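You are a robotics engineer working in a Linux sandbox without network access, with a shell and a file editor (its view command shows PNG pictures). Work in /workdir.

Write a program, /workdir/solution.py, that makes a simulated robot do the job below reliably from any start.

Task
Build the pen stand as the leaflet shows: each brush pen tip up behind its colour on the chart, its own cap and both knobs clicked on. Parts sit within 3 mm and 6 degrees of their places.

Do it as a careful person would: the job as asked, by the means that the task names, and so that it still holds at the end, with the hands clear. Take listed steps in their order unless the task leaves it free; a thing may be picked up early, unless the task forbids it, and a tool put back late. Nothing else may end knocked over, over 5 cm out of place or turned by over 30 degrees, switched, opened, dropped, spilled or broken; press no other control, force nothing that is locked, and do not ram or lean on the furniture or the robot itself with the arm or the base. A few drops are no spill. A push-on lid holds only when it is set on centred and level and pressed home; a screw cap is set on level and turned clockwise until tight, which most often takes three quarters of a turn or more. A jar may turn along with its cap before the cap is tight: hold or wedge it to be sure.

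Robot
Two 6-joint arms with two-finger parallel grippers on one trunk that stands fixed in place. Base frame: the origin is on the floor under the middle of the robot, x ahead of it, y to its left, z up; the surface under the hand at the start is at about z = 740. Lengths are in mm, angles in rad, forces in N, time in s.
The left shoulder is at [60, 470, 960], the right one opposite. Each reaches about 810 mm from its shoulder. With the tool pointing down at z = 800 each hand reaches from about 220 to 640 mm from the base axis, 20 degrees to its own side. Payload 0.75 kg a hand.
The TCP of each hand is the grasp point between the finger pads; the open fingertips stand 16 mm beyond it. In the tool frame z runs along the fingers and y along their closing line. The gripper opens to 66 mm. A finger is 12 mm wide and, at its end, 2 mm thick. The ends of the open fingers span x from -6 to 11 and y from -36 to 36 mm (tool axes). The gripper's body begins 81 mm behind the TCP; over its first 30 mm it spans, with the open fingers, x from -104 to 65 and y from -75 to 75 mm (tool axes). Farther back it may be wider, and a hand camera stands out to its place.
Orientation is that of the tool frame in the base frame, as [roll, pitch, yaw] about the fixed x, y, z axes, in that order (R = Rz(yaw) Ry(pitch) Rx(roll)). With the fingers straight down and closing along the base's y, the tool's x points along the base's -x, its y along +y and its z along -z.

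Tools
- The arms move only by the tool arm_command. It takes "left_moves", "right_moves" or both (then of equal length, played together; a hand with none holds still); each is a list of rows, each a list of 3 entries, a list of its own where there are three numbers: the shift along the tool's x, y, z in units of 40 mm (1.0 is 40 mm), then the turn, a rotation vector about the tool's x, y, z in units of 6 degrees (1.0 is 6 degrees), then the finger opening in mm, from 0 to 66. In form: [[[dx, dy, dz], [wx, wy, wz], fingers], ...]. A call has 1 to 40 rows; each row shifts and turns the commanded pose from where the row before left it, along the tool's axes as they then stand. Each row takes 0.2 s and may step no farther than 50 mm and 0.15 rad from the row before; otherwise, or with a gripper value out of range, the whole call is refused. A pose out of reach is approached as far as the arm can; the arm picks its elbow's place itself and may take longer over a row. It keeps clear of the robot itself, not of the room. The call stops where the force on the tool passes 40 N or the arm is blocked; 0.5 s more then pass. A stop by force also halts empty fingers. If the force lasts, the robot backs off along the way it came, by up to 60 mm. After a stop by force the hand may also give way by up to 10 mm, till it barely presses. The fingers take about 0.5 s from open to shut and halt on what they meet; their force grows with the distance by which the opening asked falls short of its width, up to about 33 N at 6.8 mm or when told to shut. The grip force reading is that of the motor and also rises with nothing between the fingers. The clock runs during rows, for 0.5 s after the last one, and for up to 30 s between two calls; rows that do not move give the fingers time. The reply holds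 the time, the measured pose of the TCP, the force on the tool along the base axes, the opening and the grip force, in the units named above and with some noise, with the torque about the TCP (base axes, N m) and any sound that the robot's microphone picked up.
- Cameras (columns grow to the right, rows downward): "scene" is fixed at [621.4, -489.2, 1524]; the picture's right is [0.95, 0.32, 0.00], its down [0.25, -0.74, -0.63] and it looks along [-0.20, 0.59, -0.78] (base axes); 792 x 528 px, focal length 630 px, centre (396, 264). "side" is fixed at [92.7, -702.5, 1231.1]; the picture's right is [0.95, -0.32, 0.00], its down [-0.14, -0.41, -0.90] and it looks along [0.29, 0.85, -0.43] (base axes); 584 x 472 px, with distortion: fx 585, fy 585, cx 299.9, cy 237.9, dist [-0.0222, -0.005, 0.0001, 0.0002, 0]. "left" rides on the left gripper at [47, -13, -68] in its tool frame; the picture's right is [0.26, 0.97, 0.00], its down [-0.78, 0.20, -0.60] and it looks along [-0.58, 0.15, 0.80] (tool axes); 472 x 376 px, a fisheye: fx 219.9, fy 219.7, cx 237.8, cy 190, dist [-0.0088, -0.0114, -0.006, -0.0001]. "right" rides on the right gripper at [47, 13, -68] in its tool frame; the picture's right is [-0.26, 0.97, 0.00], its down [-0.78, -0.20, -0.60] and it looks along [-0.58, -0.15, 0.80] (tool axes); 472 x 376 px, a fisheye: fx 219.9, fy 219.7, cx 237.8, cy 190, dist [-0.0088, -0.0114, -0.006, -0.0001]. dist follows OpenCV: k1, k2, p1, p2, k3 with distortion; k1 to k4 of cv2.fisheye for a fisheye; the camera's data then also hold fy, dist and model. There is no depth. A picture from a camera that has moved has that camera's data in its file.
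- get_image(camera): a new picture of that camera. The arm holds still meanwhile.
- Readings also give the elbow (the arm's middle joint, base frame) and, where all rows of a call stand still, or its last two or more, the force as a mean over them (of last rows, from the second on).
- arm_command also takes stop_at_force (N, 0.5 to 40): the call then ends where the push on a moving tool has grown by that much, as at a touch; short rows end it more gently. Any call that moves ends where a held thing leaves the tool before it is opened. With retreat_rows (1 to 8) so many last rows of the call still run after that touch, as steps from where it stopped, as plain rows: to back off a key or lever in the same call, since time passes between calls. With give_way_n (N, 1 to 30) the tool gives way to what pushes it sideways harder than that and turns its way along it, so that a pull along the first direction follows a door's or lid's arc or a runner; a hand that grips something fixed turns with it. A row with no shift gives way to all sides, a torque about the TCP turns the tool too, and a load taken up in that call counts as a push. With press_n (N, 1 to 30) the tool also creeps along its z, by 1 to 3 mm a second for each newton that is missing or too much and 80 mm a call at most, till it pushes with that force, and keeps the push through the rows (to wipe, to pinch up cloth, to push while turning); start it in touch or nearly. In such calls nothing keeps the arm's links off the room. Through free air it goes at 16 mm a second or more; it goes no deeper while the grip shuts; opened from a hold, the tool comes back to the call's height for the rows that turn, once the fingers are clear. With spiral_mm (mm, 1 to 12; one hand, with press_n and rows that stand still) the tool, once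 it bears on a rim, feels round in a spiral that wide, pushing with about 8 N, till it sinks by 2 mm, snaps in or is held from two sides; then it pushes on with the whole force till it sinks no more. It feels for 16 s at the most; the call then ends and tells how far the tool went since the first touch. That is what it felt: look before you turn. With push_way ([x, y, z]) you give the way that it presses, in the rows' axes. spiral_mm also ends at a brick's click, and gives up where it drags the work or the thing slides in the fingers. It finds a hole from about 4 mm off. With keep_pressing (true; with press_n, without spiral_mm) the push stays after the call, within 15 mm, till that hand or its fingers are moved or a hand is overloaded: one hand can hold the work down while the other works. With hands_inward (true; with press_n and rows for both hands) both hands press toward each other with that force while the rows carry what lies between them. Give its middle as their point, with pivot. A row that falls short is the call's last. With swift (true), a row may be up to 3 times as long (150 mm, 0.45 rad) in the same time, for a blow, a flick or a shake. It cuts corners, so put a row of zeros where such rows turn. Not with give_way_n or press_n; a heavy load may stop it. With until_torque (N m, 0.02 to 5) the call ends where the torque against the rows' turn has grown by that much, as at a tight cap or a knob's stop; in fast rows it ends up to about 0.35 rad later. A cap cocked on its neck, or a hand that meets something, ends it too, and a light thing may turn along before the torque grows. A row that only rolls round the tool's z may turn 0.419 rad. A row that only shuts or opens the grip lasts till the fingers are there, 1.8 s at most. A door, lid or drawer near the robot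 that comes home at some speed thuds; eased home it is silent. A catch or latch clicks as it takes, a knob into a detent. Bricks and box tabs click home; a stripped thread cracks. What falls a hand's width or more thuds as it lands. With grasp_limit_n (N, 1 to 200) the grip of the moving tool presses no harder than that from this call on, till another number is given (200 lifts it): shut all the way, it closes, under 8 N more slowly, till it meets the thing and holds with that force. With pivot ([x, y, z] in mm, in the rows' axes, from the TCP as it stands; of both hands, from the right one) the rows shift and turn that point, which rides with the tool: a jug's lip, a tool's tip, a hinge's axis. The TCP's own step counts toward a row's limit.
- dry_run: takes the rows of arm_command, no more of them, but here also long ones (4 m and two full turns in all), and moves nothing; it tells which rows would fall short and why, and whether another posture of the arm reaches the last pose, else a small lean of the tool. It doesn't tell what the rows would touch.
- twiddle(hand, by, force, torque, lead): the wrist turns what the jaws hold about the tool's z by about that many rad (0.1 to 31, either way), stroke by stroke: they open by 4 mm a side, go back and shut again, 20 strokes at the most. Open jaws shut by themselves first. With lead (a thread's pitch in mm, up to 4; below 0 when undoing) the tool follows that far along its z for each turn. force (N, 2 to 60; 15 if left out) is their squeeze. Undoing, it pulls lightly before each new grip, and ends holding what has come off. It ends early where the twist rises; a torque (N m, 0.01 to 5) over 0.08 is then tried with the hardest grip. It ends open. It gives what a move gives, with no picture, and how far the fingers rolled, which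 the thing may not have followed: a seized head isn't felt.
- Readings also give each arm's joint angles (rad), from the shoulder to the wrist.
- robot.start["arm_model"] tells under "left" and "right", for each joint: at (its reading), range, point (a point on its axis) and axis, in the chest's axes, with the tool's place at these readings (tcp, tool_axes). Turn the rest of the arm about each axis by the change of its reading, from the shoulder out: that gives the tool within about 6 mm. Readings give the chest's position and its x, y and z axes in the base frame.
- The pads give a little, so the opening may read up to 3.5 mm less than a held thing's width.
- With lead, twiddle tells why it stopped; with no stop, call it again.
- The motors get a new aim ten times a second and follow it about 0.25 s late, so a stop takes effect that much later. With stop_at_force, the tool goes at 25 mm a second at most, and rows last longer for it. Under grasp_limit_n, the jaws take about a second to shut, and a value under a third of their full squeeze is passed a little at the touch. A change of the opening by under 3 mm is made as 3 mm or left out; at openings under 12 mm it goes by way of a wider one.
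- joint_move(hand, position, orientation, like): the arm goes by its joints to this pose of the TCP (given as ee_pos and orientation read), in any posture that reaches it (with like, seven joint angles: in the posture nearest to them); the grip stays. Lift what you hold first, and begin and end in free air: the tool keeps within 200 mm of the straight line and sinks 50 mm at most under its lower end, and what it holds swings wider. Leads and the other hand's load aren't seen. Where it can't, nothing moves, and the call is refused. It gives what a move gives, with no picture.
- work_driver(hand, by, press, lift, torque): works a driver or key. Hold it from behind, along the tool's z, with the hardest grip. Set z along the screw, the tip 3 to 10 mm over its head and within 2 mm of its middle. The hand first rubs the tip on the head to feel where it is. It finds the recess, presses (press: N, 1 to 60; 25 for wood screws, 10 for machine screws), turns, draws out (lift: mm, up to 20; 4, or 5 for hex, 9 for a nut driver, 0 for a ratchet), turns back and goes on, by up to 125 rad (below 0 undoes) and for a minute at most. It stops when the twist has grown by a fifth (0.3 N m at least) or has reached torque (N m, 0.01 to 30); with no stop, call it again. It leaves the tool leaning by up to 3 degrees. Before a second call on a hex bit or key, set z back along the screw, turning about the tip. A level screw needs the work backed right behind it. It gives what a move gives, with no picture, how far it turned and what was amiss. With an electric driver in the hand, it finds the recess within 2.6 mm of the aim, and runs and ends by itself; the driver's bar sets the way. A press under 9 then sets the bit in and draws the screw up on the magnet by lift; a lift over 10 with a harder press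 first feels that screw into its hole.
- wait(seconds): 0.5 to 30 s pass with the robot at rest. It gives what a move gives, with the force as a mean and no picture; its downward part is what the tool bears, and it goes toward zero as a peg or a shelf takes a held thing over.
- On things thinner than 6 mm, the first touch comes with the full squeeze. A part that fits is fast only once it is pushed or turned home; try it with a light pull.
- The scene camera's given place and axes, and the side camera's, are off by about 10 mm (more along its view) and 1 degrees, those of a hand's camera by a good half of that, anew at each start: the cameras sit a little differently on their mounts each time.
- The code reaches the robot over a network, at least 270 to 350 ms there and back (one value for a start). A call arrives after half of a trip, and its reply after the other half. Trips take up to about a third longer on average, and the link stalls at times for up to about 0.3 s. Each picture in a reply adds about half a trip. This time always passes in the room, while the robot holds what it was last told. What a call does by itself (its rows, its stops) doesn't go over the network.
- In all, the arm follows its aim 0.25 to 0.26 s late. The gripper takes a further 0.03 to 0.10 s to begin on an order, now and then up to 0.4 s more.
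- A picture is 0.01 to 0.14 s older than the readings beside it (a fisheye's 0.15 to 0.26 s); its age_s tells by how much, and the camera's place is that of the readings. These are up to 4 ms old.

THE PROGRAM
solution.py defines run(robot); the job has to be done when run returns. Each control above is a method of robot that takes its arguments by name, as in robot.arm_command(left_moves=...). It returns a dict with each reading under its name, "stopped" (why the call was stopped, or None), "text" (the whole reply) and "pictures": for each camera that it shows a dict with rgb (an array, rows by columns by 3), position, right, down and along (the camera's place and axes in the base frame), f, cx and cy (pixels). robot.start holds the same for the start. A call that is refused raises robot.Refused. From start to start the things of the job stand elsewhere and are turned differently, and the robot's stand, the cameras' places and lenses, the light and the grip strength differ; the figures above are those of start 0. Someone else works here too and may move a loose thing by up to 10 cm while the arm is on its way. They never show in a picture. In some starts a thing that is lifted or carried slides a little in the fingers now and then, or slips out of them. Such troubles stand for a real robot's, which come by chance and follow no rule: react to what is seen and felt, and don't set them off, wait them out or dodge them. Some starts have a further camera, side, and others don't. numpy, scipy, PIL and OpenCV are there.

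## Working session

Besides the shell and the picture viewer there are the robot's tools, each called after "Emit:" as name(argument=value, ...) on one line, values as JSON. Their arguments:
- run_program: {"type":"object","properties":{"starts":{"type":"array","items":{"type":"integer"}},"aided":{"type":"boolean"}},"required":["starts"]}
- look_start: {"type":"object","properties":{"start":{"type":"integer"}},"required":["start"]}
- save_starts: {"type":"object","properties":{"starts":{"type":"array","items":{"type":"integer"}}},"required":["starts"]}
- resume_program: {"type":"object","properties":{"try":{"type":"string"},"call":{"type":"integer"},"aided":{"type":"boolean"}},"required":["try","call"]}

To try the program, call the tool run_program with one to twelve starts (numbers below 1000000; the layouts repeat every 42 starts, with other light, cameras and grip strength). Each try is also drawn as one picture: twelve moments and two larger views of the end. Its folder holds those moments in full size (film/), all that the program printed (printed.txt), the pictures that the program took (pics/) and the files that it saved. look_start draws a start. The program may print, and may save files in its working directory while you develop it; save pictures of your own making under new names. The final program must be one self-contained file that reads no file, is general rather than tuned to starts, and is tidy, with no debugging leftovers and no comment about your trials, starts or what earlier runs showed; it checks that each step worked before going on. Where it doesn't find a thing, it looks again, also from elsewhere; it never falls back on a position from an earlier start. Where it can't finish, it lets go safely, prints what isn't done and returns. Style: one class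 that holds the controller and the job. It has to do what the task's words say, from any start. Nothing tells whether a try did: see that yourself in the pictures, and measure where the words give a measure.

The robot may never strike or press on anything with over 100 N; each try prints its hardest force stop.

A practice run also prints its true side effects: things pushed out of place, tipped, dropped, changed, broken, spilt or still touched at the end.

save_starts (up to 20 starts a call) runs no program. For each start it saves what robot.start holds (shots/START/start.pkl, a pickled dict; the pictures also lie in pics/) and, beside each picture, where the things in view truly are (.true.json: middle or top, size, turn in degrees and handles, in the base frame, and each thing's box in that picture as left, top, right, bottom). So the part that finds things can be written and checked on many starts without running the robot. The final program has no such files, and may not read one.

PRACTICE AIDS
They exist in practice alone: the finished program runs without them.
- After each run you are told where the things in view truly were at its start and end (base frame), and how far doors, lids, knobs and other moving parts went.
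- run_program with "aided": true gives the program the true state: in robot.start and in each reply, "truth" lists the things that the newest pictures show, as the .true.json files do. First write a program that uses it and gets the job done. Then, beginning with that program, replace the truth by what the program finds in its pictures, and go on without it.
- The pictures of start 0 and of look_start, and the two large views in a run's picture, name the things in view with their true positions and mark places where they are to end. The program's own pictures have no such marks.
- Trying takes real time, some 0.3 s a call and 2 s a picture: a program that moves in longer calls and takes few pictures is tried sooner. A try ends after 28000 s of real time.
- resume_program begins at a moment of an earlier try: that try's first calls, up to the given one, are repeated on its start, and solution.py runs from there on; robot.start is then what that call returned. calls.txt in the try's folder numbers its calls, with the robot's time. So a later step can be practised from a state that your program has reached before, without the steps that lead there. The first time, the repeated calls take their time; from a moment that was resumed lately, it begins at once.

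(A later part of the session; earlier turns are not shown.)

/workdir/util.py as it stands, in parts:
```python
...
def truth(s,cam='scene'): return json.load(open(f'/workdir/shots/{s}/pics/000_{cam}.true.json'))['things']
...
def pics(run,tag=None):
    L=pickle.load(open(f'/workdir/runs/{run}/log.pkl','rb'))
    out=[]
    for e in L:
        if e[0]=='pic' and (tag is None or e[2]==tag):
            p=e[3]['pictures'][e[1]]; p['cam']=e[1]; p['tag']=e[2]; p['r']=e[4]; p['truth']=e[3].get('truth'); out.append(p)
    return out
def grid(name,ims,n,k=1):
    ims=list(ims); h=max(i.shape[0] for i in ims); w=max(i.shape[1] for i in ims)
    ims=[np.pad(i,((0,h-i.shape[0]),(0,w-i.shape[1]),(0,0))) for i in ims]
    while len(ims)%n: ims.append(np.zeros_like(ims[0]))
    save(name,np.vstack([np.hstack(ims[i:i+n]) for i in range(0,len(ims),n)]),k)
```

View /workdir/v/a.png

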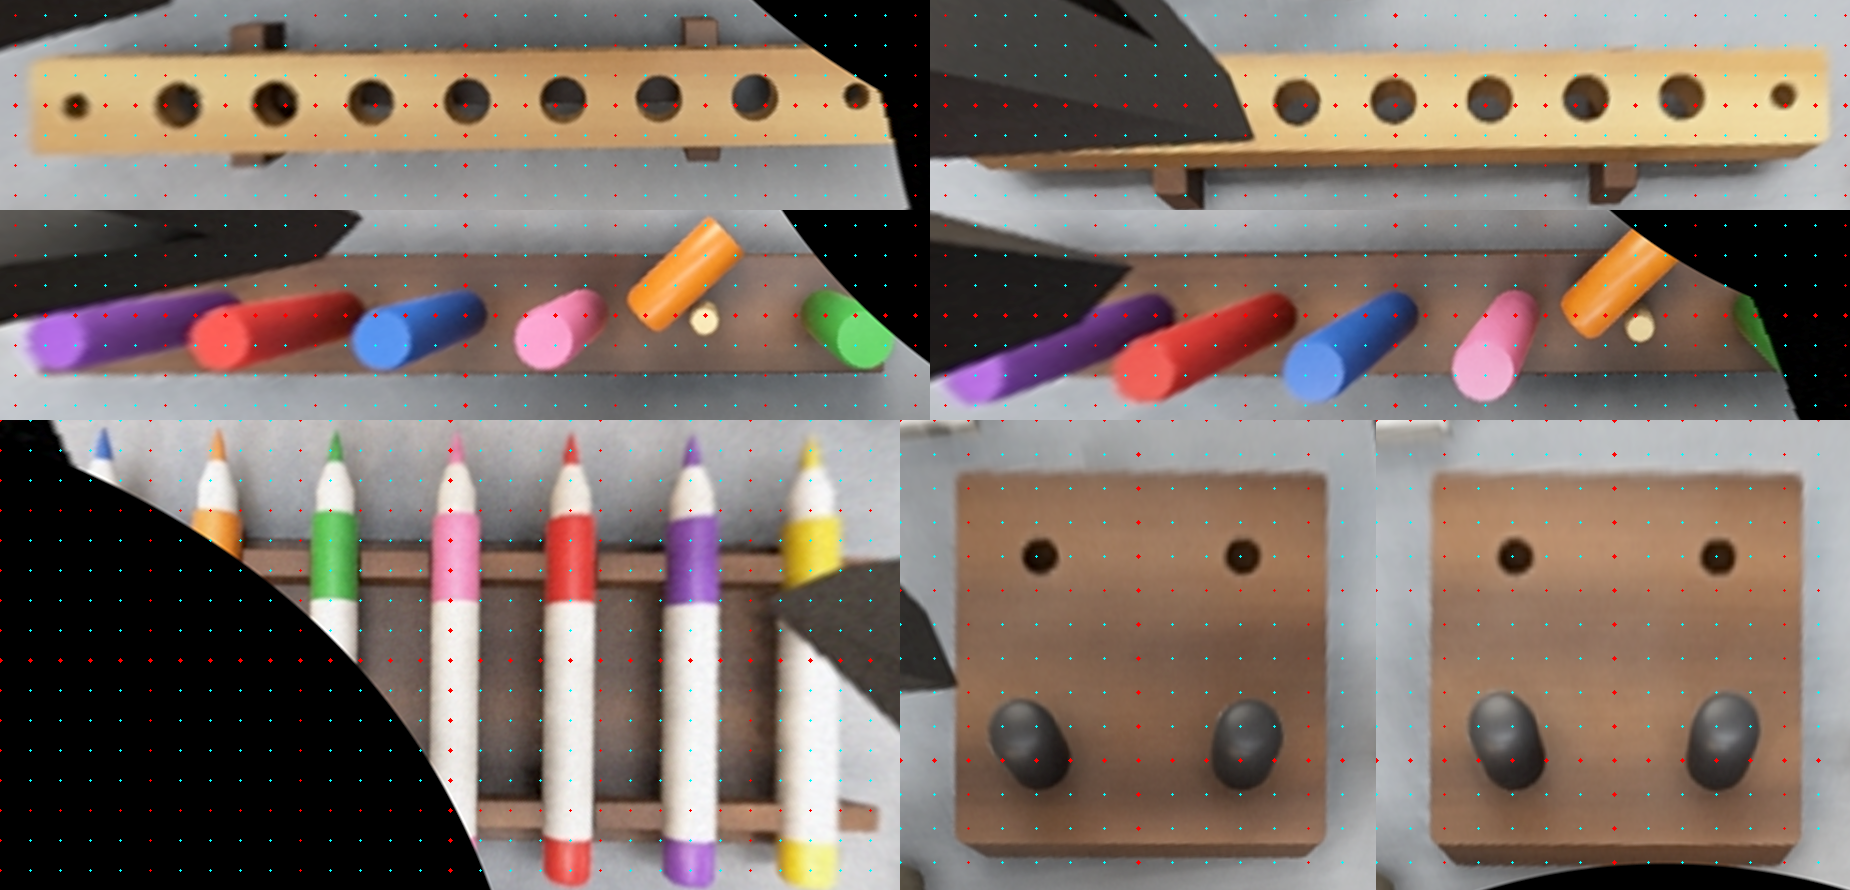

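```bash
cd /workdir; ls; ls dev runs; cat dev/kin.py; cat util.py
```

```text
dev
pics
runs
shots
solution.py
start0
util.py
v
dev:
__pycache__
fit1.py
fit2.py
fit3.py
fit4.py
foot.pkl
kin.py
off.py

runs:
004_start0
005_start0
005_start42
006_start0
import numpy as np
from scipy.spatial.transform import Rotation as Rot
SIGN={'left':-1.,'right':1.}
L1,L2,L3,BEND=305.9,300.,199.7,0.197
LO=np.array([-3.05,-1.81,0.035,-3.05,-1.83,-3.05]); HI=np.array([3.05,1.22,3.1,3.05,2.19,3.05])
def rz(a): c,s=np.cos(a),np.sin(a); return np.array([[c,-s,0],[s,c,0],[0,0,1.]])
def ry(a): c,s=np.cos(a),np.sin(a); return np.array([[c,0,s],[0,1.,0],[-s,0,c]])
def rx(a): c,s=np.cos(a),np.sin(a); return np.array([[1.,0,0],[0,c,-s],[0,s,c]])
def rexp(w): return Rot.from_rotvec(w).as_matrix()
def rlog(R): return Rot.from_matrix(R).as_rotvec()
def unit(v): v=np.asarray(v,float); return v/np.linalg.norm(v)
def shoulder(h): return np.array([60.,-470*SIGN[h],960])
def fk(h,q,full=False):
    s=SIGN[h]; A=rz(s*q[0]); S=shoulder(h)
    E=S+A@ry(q[1]+BEND)[:,2]*L1; F=A@ry(q[1]+q[2]); W=E+F[:,2]*L2
    G=F@rz(s*q[3]); R=G@ry(q[4])@rz(s*q[5]); p=W+R[:,2]*L3
    if full: return p,R,np.array([S,S,E,W,W,W]),np.array([[0,0,s],A[:,1],A[:,1],s*F[:,2],G[:,1],s*R[:,2]])
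    return p,R
def ik(h,p,R,reach=598,flip=False):
    s=SIGN[h]; d=p-R[:,2]*L3-shoulder(h); D=np.linalg.norm(d)
    if D>reach or D<120: return None
    psi=np.arctan2(d[1],d[0]); a=np.arctan2(np.hypot(d[0],d[1]),d[2])
    b=np.arccos((L1*L1+D*D-L2*L2)/(2*L1*D)); c=np.arccos((L2*L2+D*D-L1*L1)/(2*L2*D))
    q1=a-b-BEND; q2=a+c-q1
    M=(rz(psi)@ry(a+c)).T@R; f=-1 if flip else 1
    q=np.array([s*psi,q1,q2,s*np.arctan2(f*M[1,2],f*M[0,2]),f*np.arccos(np.clip(M[2,2],-1,1)),s*np.arctan2(f*M[2,1],-f*M[2,0])])
    return q if (q>LO).all() and (q<HI).all() else None
def tool(az,tilt,roll=0):
    return rz(np.radians(az))@ry(np.pi-np.radians(tilt))@rz(np.radians(roll))
def pose(r,h): return np.array(r[h+'_ee_pos'],float), Rot.from_euler('xyz',r[h+'_orientation']).as_matrix()
def joints(r,h): return np.delete(np.array(r[h+'_joint angles'],float),2)
CAM={'left':np.array([47.,-13,-68]),'right':np.array([47.,13,-68])}
def rows_along(poses,g):
    rows=[]
    for (p0,R0),(p1,R1) in zip(poses,poses[1:]):
        rows.append([list(R0.T@(p1-p0)/40),list(np.degrees(rlog(R0.T@R1))/6),g])
    return rows
def jpath(h,qs,step=35,turn=0.13):
    out=[fk(h,qs[0])]
    for a,b in zip(qs,qs[1:]):
        n=1
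        while True:
            P=[fk(h,a+(b-a)*k/n) for k in range(n+1)]
            if all(np.linalg.norm(y[0]-x[0])<step and np.linalg.norm(rlog(x[1].T@y[1]))<turn for x,y in zip(P,P[1:])) and np.abs(b-a).max()/n<0.2: break
            n+=1
        out+=P[1:]
    return out
def lpath(a,b,step=35,turn=0.13):
    w=rlog(a[1].T@b[1]); n=int(max(1,np.ceil(np.linalg.norm(b[0]-a[0])/step),np.ceil(np.linalg.norm(w)/turn)))
    return [(a[0]+(b[0]-a[0])*k/n,a[1]@rexp(w*k/n)) for k in range(n+1)]
class Bot:
    def __init__(s,robot): s.robot=robot; s.r=robot.start; s.log=[]; s.g={'left':66,'right':66}; s.verbose=True
    def send(s,h,rows,**kw):
        for i in range(0,len(rows),40):
            s.r=s.robot.arm_command(**{h+'_moves':rows[i:i+40]},**kw)
            s.log.append(('cmd',h,rows[i:i+40],kw,s.r))
            if s.r['stopped']: print('STOP',s.r['stopped']); break
        return s.r
    def still(s,h,n=1): return [[[0,0,0],[0,0,0],s.g[h]]]*n
    def rep(s,h,p,R):
        q,Q=pose(s.r,h)
        if s.verbose: print(h,np.round(p),'err',np.round(q-p,1),np.round(np.degrees(rlog(Q@R.T)),1),'t',s.r['time'],s.r[h+'_ft_force'])
    def goj(s,h,p,R,**kw):
        p=np.array(p,float); q=ik(h,p,R); assert q is not None
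        s.send(h,rows_along(jpath(h,[joints(s.r,h),q]),s.g[h])+s.still(h),**kw); s.rep(h,p,R)
    def gol(s,h,p,R,step=35,**kw):
        p=np.array(p,float)
        s.send(h,rows_along(lpath(pose(s.r,h),(p,R),step),s.g[h])+s.still(h),**kw); s.rep(h,p,R)
    def grip(s,h,g,n=4,**kw): s.g[h]=g; s.send(h,s.still(h,n),**kw)
    def pic(s,c,tag=''):
        r=s.robot.get_image(camera=c); s.log.append(('pic',c,tag,r,s.r)); return r['pictures'][c]
    def dump(s):
        import pickle; pickle.dump(s.log,open('log.pkl','wb'))
import pickle, json, numpy as np, cv2
def load(s): return pickle.load(open(f'/workdir/shots/{s}/start.pkl','rb'))
def truth(s,cam='scene'): return json.load(open(f'/workdir/shots/{s}/pics/000_{cam}.true.json'))['things']
def save(name,rgb,k=1):
    if k!=1: rgb=cv2.resize(rgb,None,fx=k,fy=k,interpolation=cv2.INTER_CUBIC)
    cv2.imwrite(f'/workdir/v/{name}.png',np.ascontiguousarray(rgb[...,::-1]))
def proj(p,X):
    X=np.asarray(X,float)-p['position']
    x,y,z=X@p['right'],X@p['down'],X@p['along']
    if p.get('model')=='fisheye':
        r=np.hypot(x,y)+1e-9; t=np.arctan2(r,z); k=p['dist']
        d=t*(1+k[0]*t**2+k[1]*t**4+k[2]*t**6+k[3]*t**8)/r
        return np.stack([p['cx']+p['f']*x*d,p['cy']+p['fy']*y*d],-1)
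    x,y=x/z,y/z
    if 'dist' in p:
        k=p['dist']; r2=x*x+y*y; d=1+k[0]*r2+k[1]*r2*r2+k[4]*r2**3
        x,y=x*d+2*k[2]*x*y+k[3]*(r2+2*x*x),y*d+k[2]*(r2+2*y*y)+2*k[3]*x*y
    return np.stack([p['cx']+p['f']*x,p['cy']+p.get('fy',p['f'])*y],-1)
def ortho(p,z=752,x0=180,x1=800,y0=-520,y1=500,res=1.0):
    xs=np.arange(x1,x0,-res); ys=np.arange(y1,y0,-res)
    X=np.stack([np.repeat(xs[:,None],len(ys),1),np.repeat(ys[None],len(xs),0),np.full((len(xs),len(ys)),z)],-1)
    uv=proj(p,X).astype(np.float32)
    return cv2.remap(p['rgb'],uv[...,0],uv[...,1],cv2.INTER_CUBIC)
def pics(run,tag=None):
    L=pickle.load(open(f'/workdir/runs/{run}/log.pkl','rb'))
    out=[]
    for e in L:
        if e[0]=='pic' and (tag is None or e[2]==tag):
            p=e[3]['pictures'][e[1]]; p['cam']=e[1]; p['tag']=e[2]; p['r']=e[4]; p['truth']=e[3].get('truth'); out.append(p)
    return out
def grid(name,ims,n,k=1):
    ims=list(ims); h=max(i.shape[0] for i in ims); w=max(i.shape[1] for i in ims)
    ims=[np.pad(i,((0,h-i.shape[0]),(0,w-i.shape[1]),(0,0))) for i in ims]
    while len(ims)%n: ims.append(np.zeros_like(ims[0]))
    save(name,np.vstack([np.hstack(ims[i:i+n]) for i in range(0,len(ims),n)]),k)
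```

```bash
cd /workdir; cat dev/off.py; cat solution.py
```

```text
# offline fitting tools
import sys; sys.path[:0]=['/workdir','/workdir/dev']
from util import *; from kin import *
from scipy.optimize import least_squares
def camR(p):
    U,_,V=np.linalg.svd(np.array([p['right'],p['down'],p['along']]).T); return U@V
def pj(p,R,t,X):
    q=dict(p); q.update(position=t,right=R[:,0],down=R[:,1],along=R[:,2]); return proj(q,X)
def seg(a,b,n):
    a,b=np.array(a,float),np.array(b,float); s=(np.arange(n)[:,None]+.5)/n
    return a+(b-a)*s,np.tile(unit(b-a),(n,1))
def circ(c,r,n,sg=1):
    a=(np.arange(n)+.5)*2*np.pi/n
    return np.array(c)+r*np.c_[np.cos(a),np.sin(a),0*a],sg*np.c_[-np.sin(a),np.cos(a),0*a]
def plate(L,W,y0,pitch,end,r1,r2,slot=None,z=0):
    # material lies to the left of the tangent, seen from above
    E=[seg((-L/2+4,-W/2,z),(L/2-4,-W/2,z),40),seg((L/2,-W/2+4,z),(L/2,W/2-4,z),12),seg((L/2-4,W/2,z),(-L/2+4,W/2,z),40),seg((-L/2,W/2-4,z),(-L/2,-W/2+4,z),12)]
    E+=[circ((pitch*i,y0,z),r1,20,-1) for i in range(-3,4)]+[circ((end*i,y0,z),r2,16,-1) for i in(-1,1)]
    if slot is not None:
        ys,l,w=slot
        E+=[seg((l/2-2,ys-w/2,z),(-l/2+2,ys-w/2,z),30),seg((-l/2+2,ys+w/2,z),(l/2-2,ys+w/2,z),30),seg((l/2,ys+.5,z),(l/2,ys-.5,z),2),seg((-l/2,ys-.5,z),(-l/2,ys+.5,z),2)]
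    return np.vstack([e[0] for e in E]),np.vstack([e[1] for e in E])
def fmask(p):
    if 'mask' not in p:
        g=p['rgb'].max(2); h,w=g.shape
        m=(cv2.blur(g,(3,3))<75).astype(np.uint8); m=cv2.morphologyEx(m,cv2.MORPH_OPEN,np.ones((3,3)))
        n,l,st,_=cv2.connectedComponentsWithStats(m); m=np.isin(l,[i for i in range(1,n) if st[i,4]>2500]).astype(np.uint8)
        p['mask']=cv2.dilate(m,np.ones((7,7)))
    return p['mask']
def measure(p,uv,nrm,rng,polar=True,thr=6):
    s=np.arange(-rng-1.5,rng+1.51,.5); Q=(uv[:,None]+nrm[:,None]*s[None,:,None]).astype(np.float32)
    if 'f32' not in p: p['f32']=cv2.GaussianBlur(p['rgb'].astype(np.float32),(0,0),.6)
    I=cv2.remap(p['f32'],Q[...,0],Q[...,1],cv2.INTER_CUBIC)
    D=I[:,2:]-I[:,:-2]; g=(D@[.5,.4,.1]) if polar else np.linalg.norm(D,axis=2)/1.7; s=s[1:-1]
    k=np.argmax((g*np.exp(-.5*(s/rng)**2))[:,1:-1],1)+1; i=np.arange(len(k))
    a,b,c=g[i,k-1],g[i,k],g[i,k+1]; d=np.clip(.5*(a-c)/np.minimum(a-2*b+c,-1e-6),-1,1)
    h,w=p['rgb'].shape[:2]
    ok=(b>thr)&(b>=a)&(b>=c)&(uv[:,0]>3)&(uv[:,0]<w-4)&(uv[:,1]>3)&(uv[:,1]<h-4)
    return s[k]+.5*d,ok
def onimg(p,m,uv):
    h,w=m.shape; return m[np.clip(uv[:,1],0,h-1).astype(int),np.clip(uv[:,0],0,w-1).astype(int)]
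def assoc(p,R,t,X,T,rng):
    uv=pj(p,R,t,X); tt=pj(p,R,t,X+.1*T)-uv; tt/=np.linalg.norm(tt,axis=1)[:,None]; n=np.c_[tt[:,1],-tt[:,0]]
    d,ok=measure(p,uv,n,rng); ok&=onimg(p,fmask(p),uv)==0
    return uv+n*d[:,None],n,ok
def coarse(p,X,T,R,t,c,span=30):
    g=cv2.GaussianBlur(p['rgb'].astype(np.float32)@np.float32([.5,.4,.1]),(0,0),1.8)
    gx,gy=cv2.Sobel(g,-1,1,0)/8,cv2.Sobel(g,-1,0,1)/8; m=np.hypot(gx,gy)+4; k=(fmask(p)==0)/m; gx*=k; gy*=k
    best=[]; X=X[::2];T=T[::2]
    uv=pj(p,R,t,X); tt=pj(p,R,t,X+.1*T)-uv; tt/=np.linalg.norm(tt,axis=1)[:,None]; n=np.c_[tt[:,1],-tt[:,0]]
    D=np.array([[a,b,0] for a in np.arange(-span,span+1,2.) for b in np.arange(-span,span+1,2.)])
    for yaw in np.radians(np.arange(-7,7.1,1.4)):
        for dz in(-12,-6,0,6,12):
            Y=(X-c)@rz(yaw).T+c+[0,0,dz]; u=pj(p,R,t,Y[None]+D[:,None]).astype(np.float32)
            sc=(cv2.remap(np.float32(gx),u[...,0],u[...,1],1)*n[:,0]+cv2.remap(np.float32(gy),u[...,0],u[...,1],1)*n[:,1]).sum(1)
            best.append((sc.max(),yaw,D[sc.argmax()]+[0,0,dz]))
    _,yaw,d=max(best,key=lambda b:b[0])
    return rz(-yaw)@R,rz(-yaw)@(t-c-d)+c
def pnp(p,X,T,R,t,rngs=(7,5,4,3,2,2)):
    for rng in rngs:
        u,n,ok=assoc(p,R,t,X,T,rng)
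        f=lambda x:np.r_[((pj(p,rexp(x[:3])@R,t+x[3:6],X[ok])-u[ok])*n[ok]).sum(1)+x[6],x[:3]*10,x[3:6]*.05]
        s=least_squares(f,np.zeros(7),loss='cauchy',f_scale=rng*.2,x_scale=[.01]*3+[1]*4)
        R,t=rexp(s.x[:3])@R,t+s.x[3:6]
    return R,t,s.x[6],np.median(np.abs(s.fun[:-6]))*1.48,ok.sum()
CAL0={'left':([1.16,0,.17,-3.07,-.75,1.6],[-.35,-.61,-.27],[-1.56,-.6,8.77]),'right':([.81,.33,.05,-2.32,-.97,-2.39],[.27,-.17,-.27],[-4.33,-5.04,5.9])}
def mount(h):
    s=SIGN[h]; U,_,V=np.linalg.svd(np.array([[-.2555*s,.9668,0],[-.7763,-.2051*s,-.596],[-.5762,-.1523*s,.803]]).T); return U@V
def true_tool(r,h,cal=CAL0):
    q=joints(r,h); t0,R0=pose(r,h); t1,R1=fk(h,q); t2,R2=fk(h,q+np.radians(cal[h][0])); return t0+t2-t1,R2@R1.T@R0
def true_mount(h,cal=CAL0): return CAM[h]+cal[h][2],rexp(np.radians(cal[h][1]))@mount(h)
def true_cam(r,h,cal=CAL0):
    t,R=true_tool(r,h,cal); m,M=true_mount(h,cal); return t+R@m,R@M
def plane(p,R,t,O,U,V,us,vs,k,step=10,gain=1):
    u=np.arange(*us,1/k); v=np.arange(*vs,1/k); X=np.array(O)+u[None,:,None]*np.array(U)+v[:,None,None]*np.array(V)
    uv=pj(p,R,t,X).astype(np.float32); im=cv2.remap(p['rgb'],uv[...,0],uv[...,1],cv2.INTER_CUBIC)
    im=np.uint8(255*(im/255.)**(1/gain))
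    for a in range(int(np.ceil(us[0]/step))*step,us[1],step):
        for b in range(int(np.ceil(vs[0]/step))*step,vs[1],step):
            cv2.circle(im,(int((a-us[0])*k),int((b-vs[0])*k)),2 if a==0 or b==0 else 1,(255,0,0) if a%(5*step)==0 or b%(5*step)==0 else (0,255,255),-1)
    return im
import sys; sys.path.insert(0,'/workdir/dev')
from kin import *
def run(robot):
    b=Bot(robot); b.verbose=False
    for h in SIGN:
        b.goj(h,[430,-SIGN[h]*170,900],tool(0,0))
        for g in(66,50,35,20,8,0):
            b.grip(h,g,3); b.pic(h,'own')
        b.grip(h,66,3)
    # servo test
    h='right'; b.goj(h,[470,-60,900],tool(35,25))
    p,R=pose(robot.start,h)
    for e in b.log:
        if e[0]=='cmd' and e[1]==h:
            for d,w,g in e[2]: p=p+R@np.array(d)*40; R=R@rexp(np.radians(w)*6)
    qc=ik(h,p,R); out=[]
    for dq in [.25]*6+[0]*2+[-.25]*14+[0]*2+[.1]*24:
        qn=qc+np.radians(dq)*np.array([.5,1,-1,1,1,1])
        b.send(h,rows_along([fk(h,qc),fk(h,qn)],66)+b.still(h)); qc=qn
        out.append((qc,ik(h,*pose(b.r,h),605),joints(b.r,h),b.r[h+'_ft_force']))
    b.log.append(('servo',out))
    b.goj('right',[400,-190,940],tool(60,45))
    b.grip('left',30,3)
    for az,t,r in((-60,10,30),(-60,10,-15),(-60,10,-60),(-60,10,-105),(-60,10,-150),(-60,10,75),(-60,10,120)):
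        b.goj('left',[420,30,900],tool(az,t,r)); b.pic('right','hand')
    b.dump()
```

```bash
cd /workdir; ls v | head -100; ls runs/005_start0 runs/006_start0
```

```text
a.png
b.png
c.png
g0.png
g1.png
g2.png
g3.png
g4.png
runs/005_start0:
calls.txt
film
film.png
log.pkl
pics
printed.txt
solution.py

runs/006_start0:
calls.txt
film
film.png
log.pkl
pics
printed.txt
solution.py
```

View /workdir/start0/pics/000_scene.png

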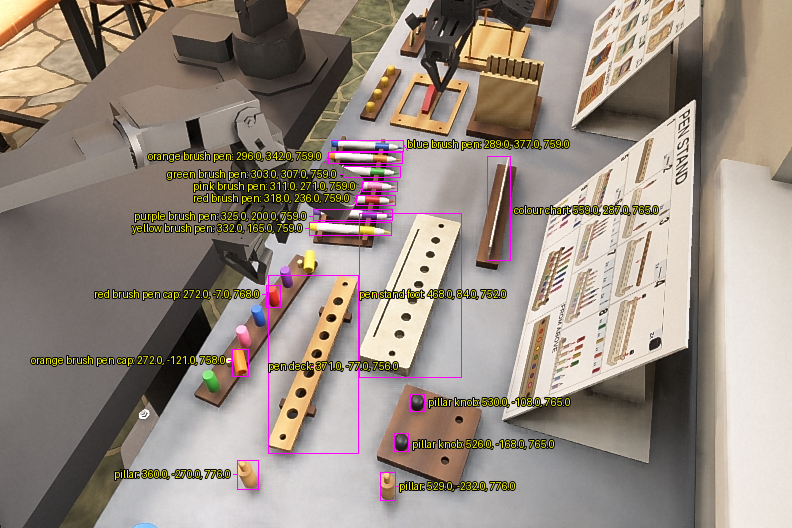

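View /workdir/start0/pics/000_right.png

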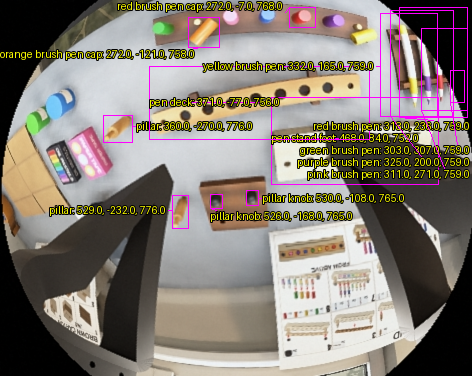

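```bash
cd /workdir; cat > /tmp/a.py <<'E'
import sys; sys.path[:0]=['/workdir']
from util import *
P=pics('005_start0'); Q=pics('005_start42')
from collections import Counter
print(Counter((p['tag'],p['cam']) for p in P))
def one(P,t,i=0): return [p for p in P if p['tag']==t][i]['rgb']
grid('a',[one(P,'foot',3),one(P,'pen',1),one(P,'chart',0),one(Q,'foot',30),one(Q,'cap',1),one(Q,'pillar',0),one(P,'knob',1),one(Q,'deck',0),one(Q,'pen',0)],3)
print({k:v for k,v in P[0].items() if k not in('rgb','r','truth')})
for t in P[0]['truth'][:3]: print(t)
print([t['name'] for t in truth(0)])
E
python3 /tmp/a.py
```

```text
Counter({('foot', 'left'): 22, ('foot', 'right'): 22, ('pen', 'left'): 4, ('chart', 'left'): 4, ('deck', 'right'): 4, ('knob', 'right'): 4, ('pillar', 'right'): 4, ('cap', 'right'): 4, ('leaflet', 'right'): 2, ('clear', 'scene'): 1, ('clear', 'side'): 1})
{'position': array([ 621.4, -489.2, 1524. ]), 'right': array([0.946 , 0.3242, 0.    ]), 'down': array([ 0.2525, -0.7366, -0.6274]), 'along': array([-0.2034,  0.5935, -0.7787]), 'f': 629.7, 'cx': 396.0, 'cy': 264.0, 'age_s': 0.051, 'cam': 'scene', 'tag': 'clear'}
{'name': 'pen stand foot', 'centre': [468.0, 84.0, 752.0], 'size': [294.0, 76.0, 24.0], 'yaw': -91.0, 'tilt': 0, 'foot_top_z': [740.0, 764.0]}
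{'name': 'pillar', 'centre': [360.0, -270.0, 776.0], 'size': [18.0, 18.0, 72.0], 'yaw': 94.0, 'tilt': 0, 'foot_top_z': [740.0, 811.0]}
{'name': 'pillar', 'centre': [529.0, -232.0, 776.0], 'size': [18.0, 18.0, 72.0], 'yaw': -72.0, 'tilt': 0, 'foot_top_z': [740.0, 811.0]}
['pen stand foot', 'pillar', 'pillar', 'pen deck', 'colour chart', 'red brush pen', 'orange brush pen', 'yellow brush pen', 'green brush pen', 'blue brush pen', 'purple brush pen', 'pink brush pen', 'pillar knob', 'pillar knob', 'red brush pen cap', 'orange brush pen cap']
```

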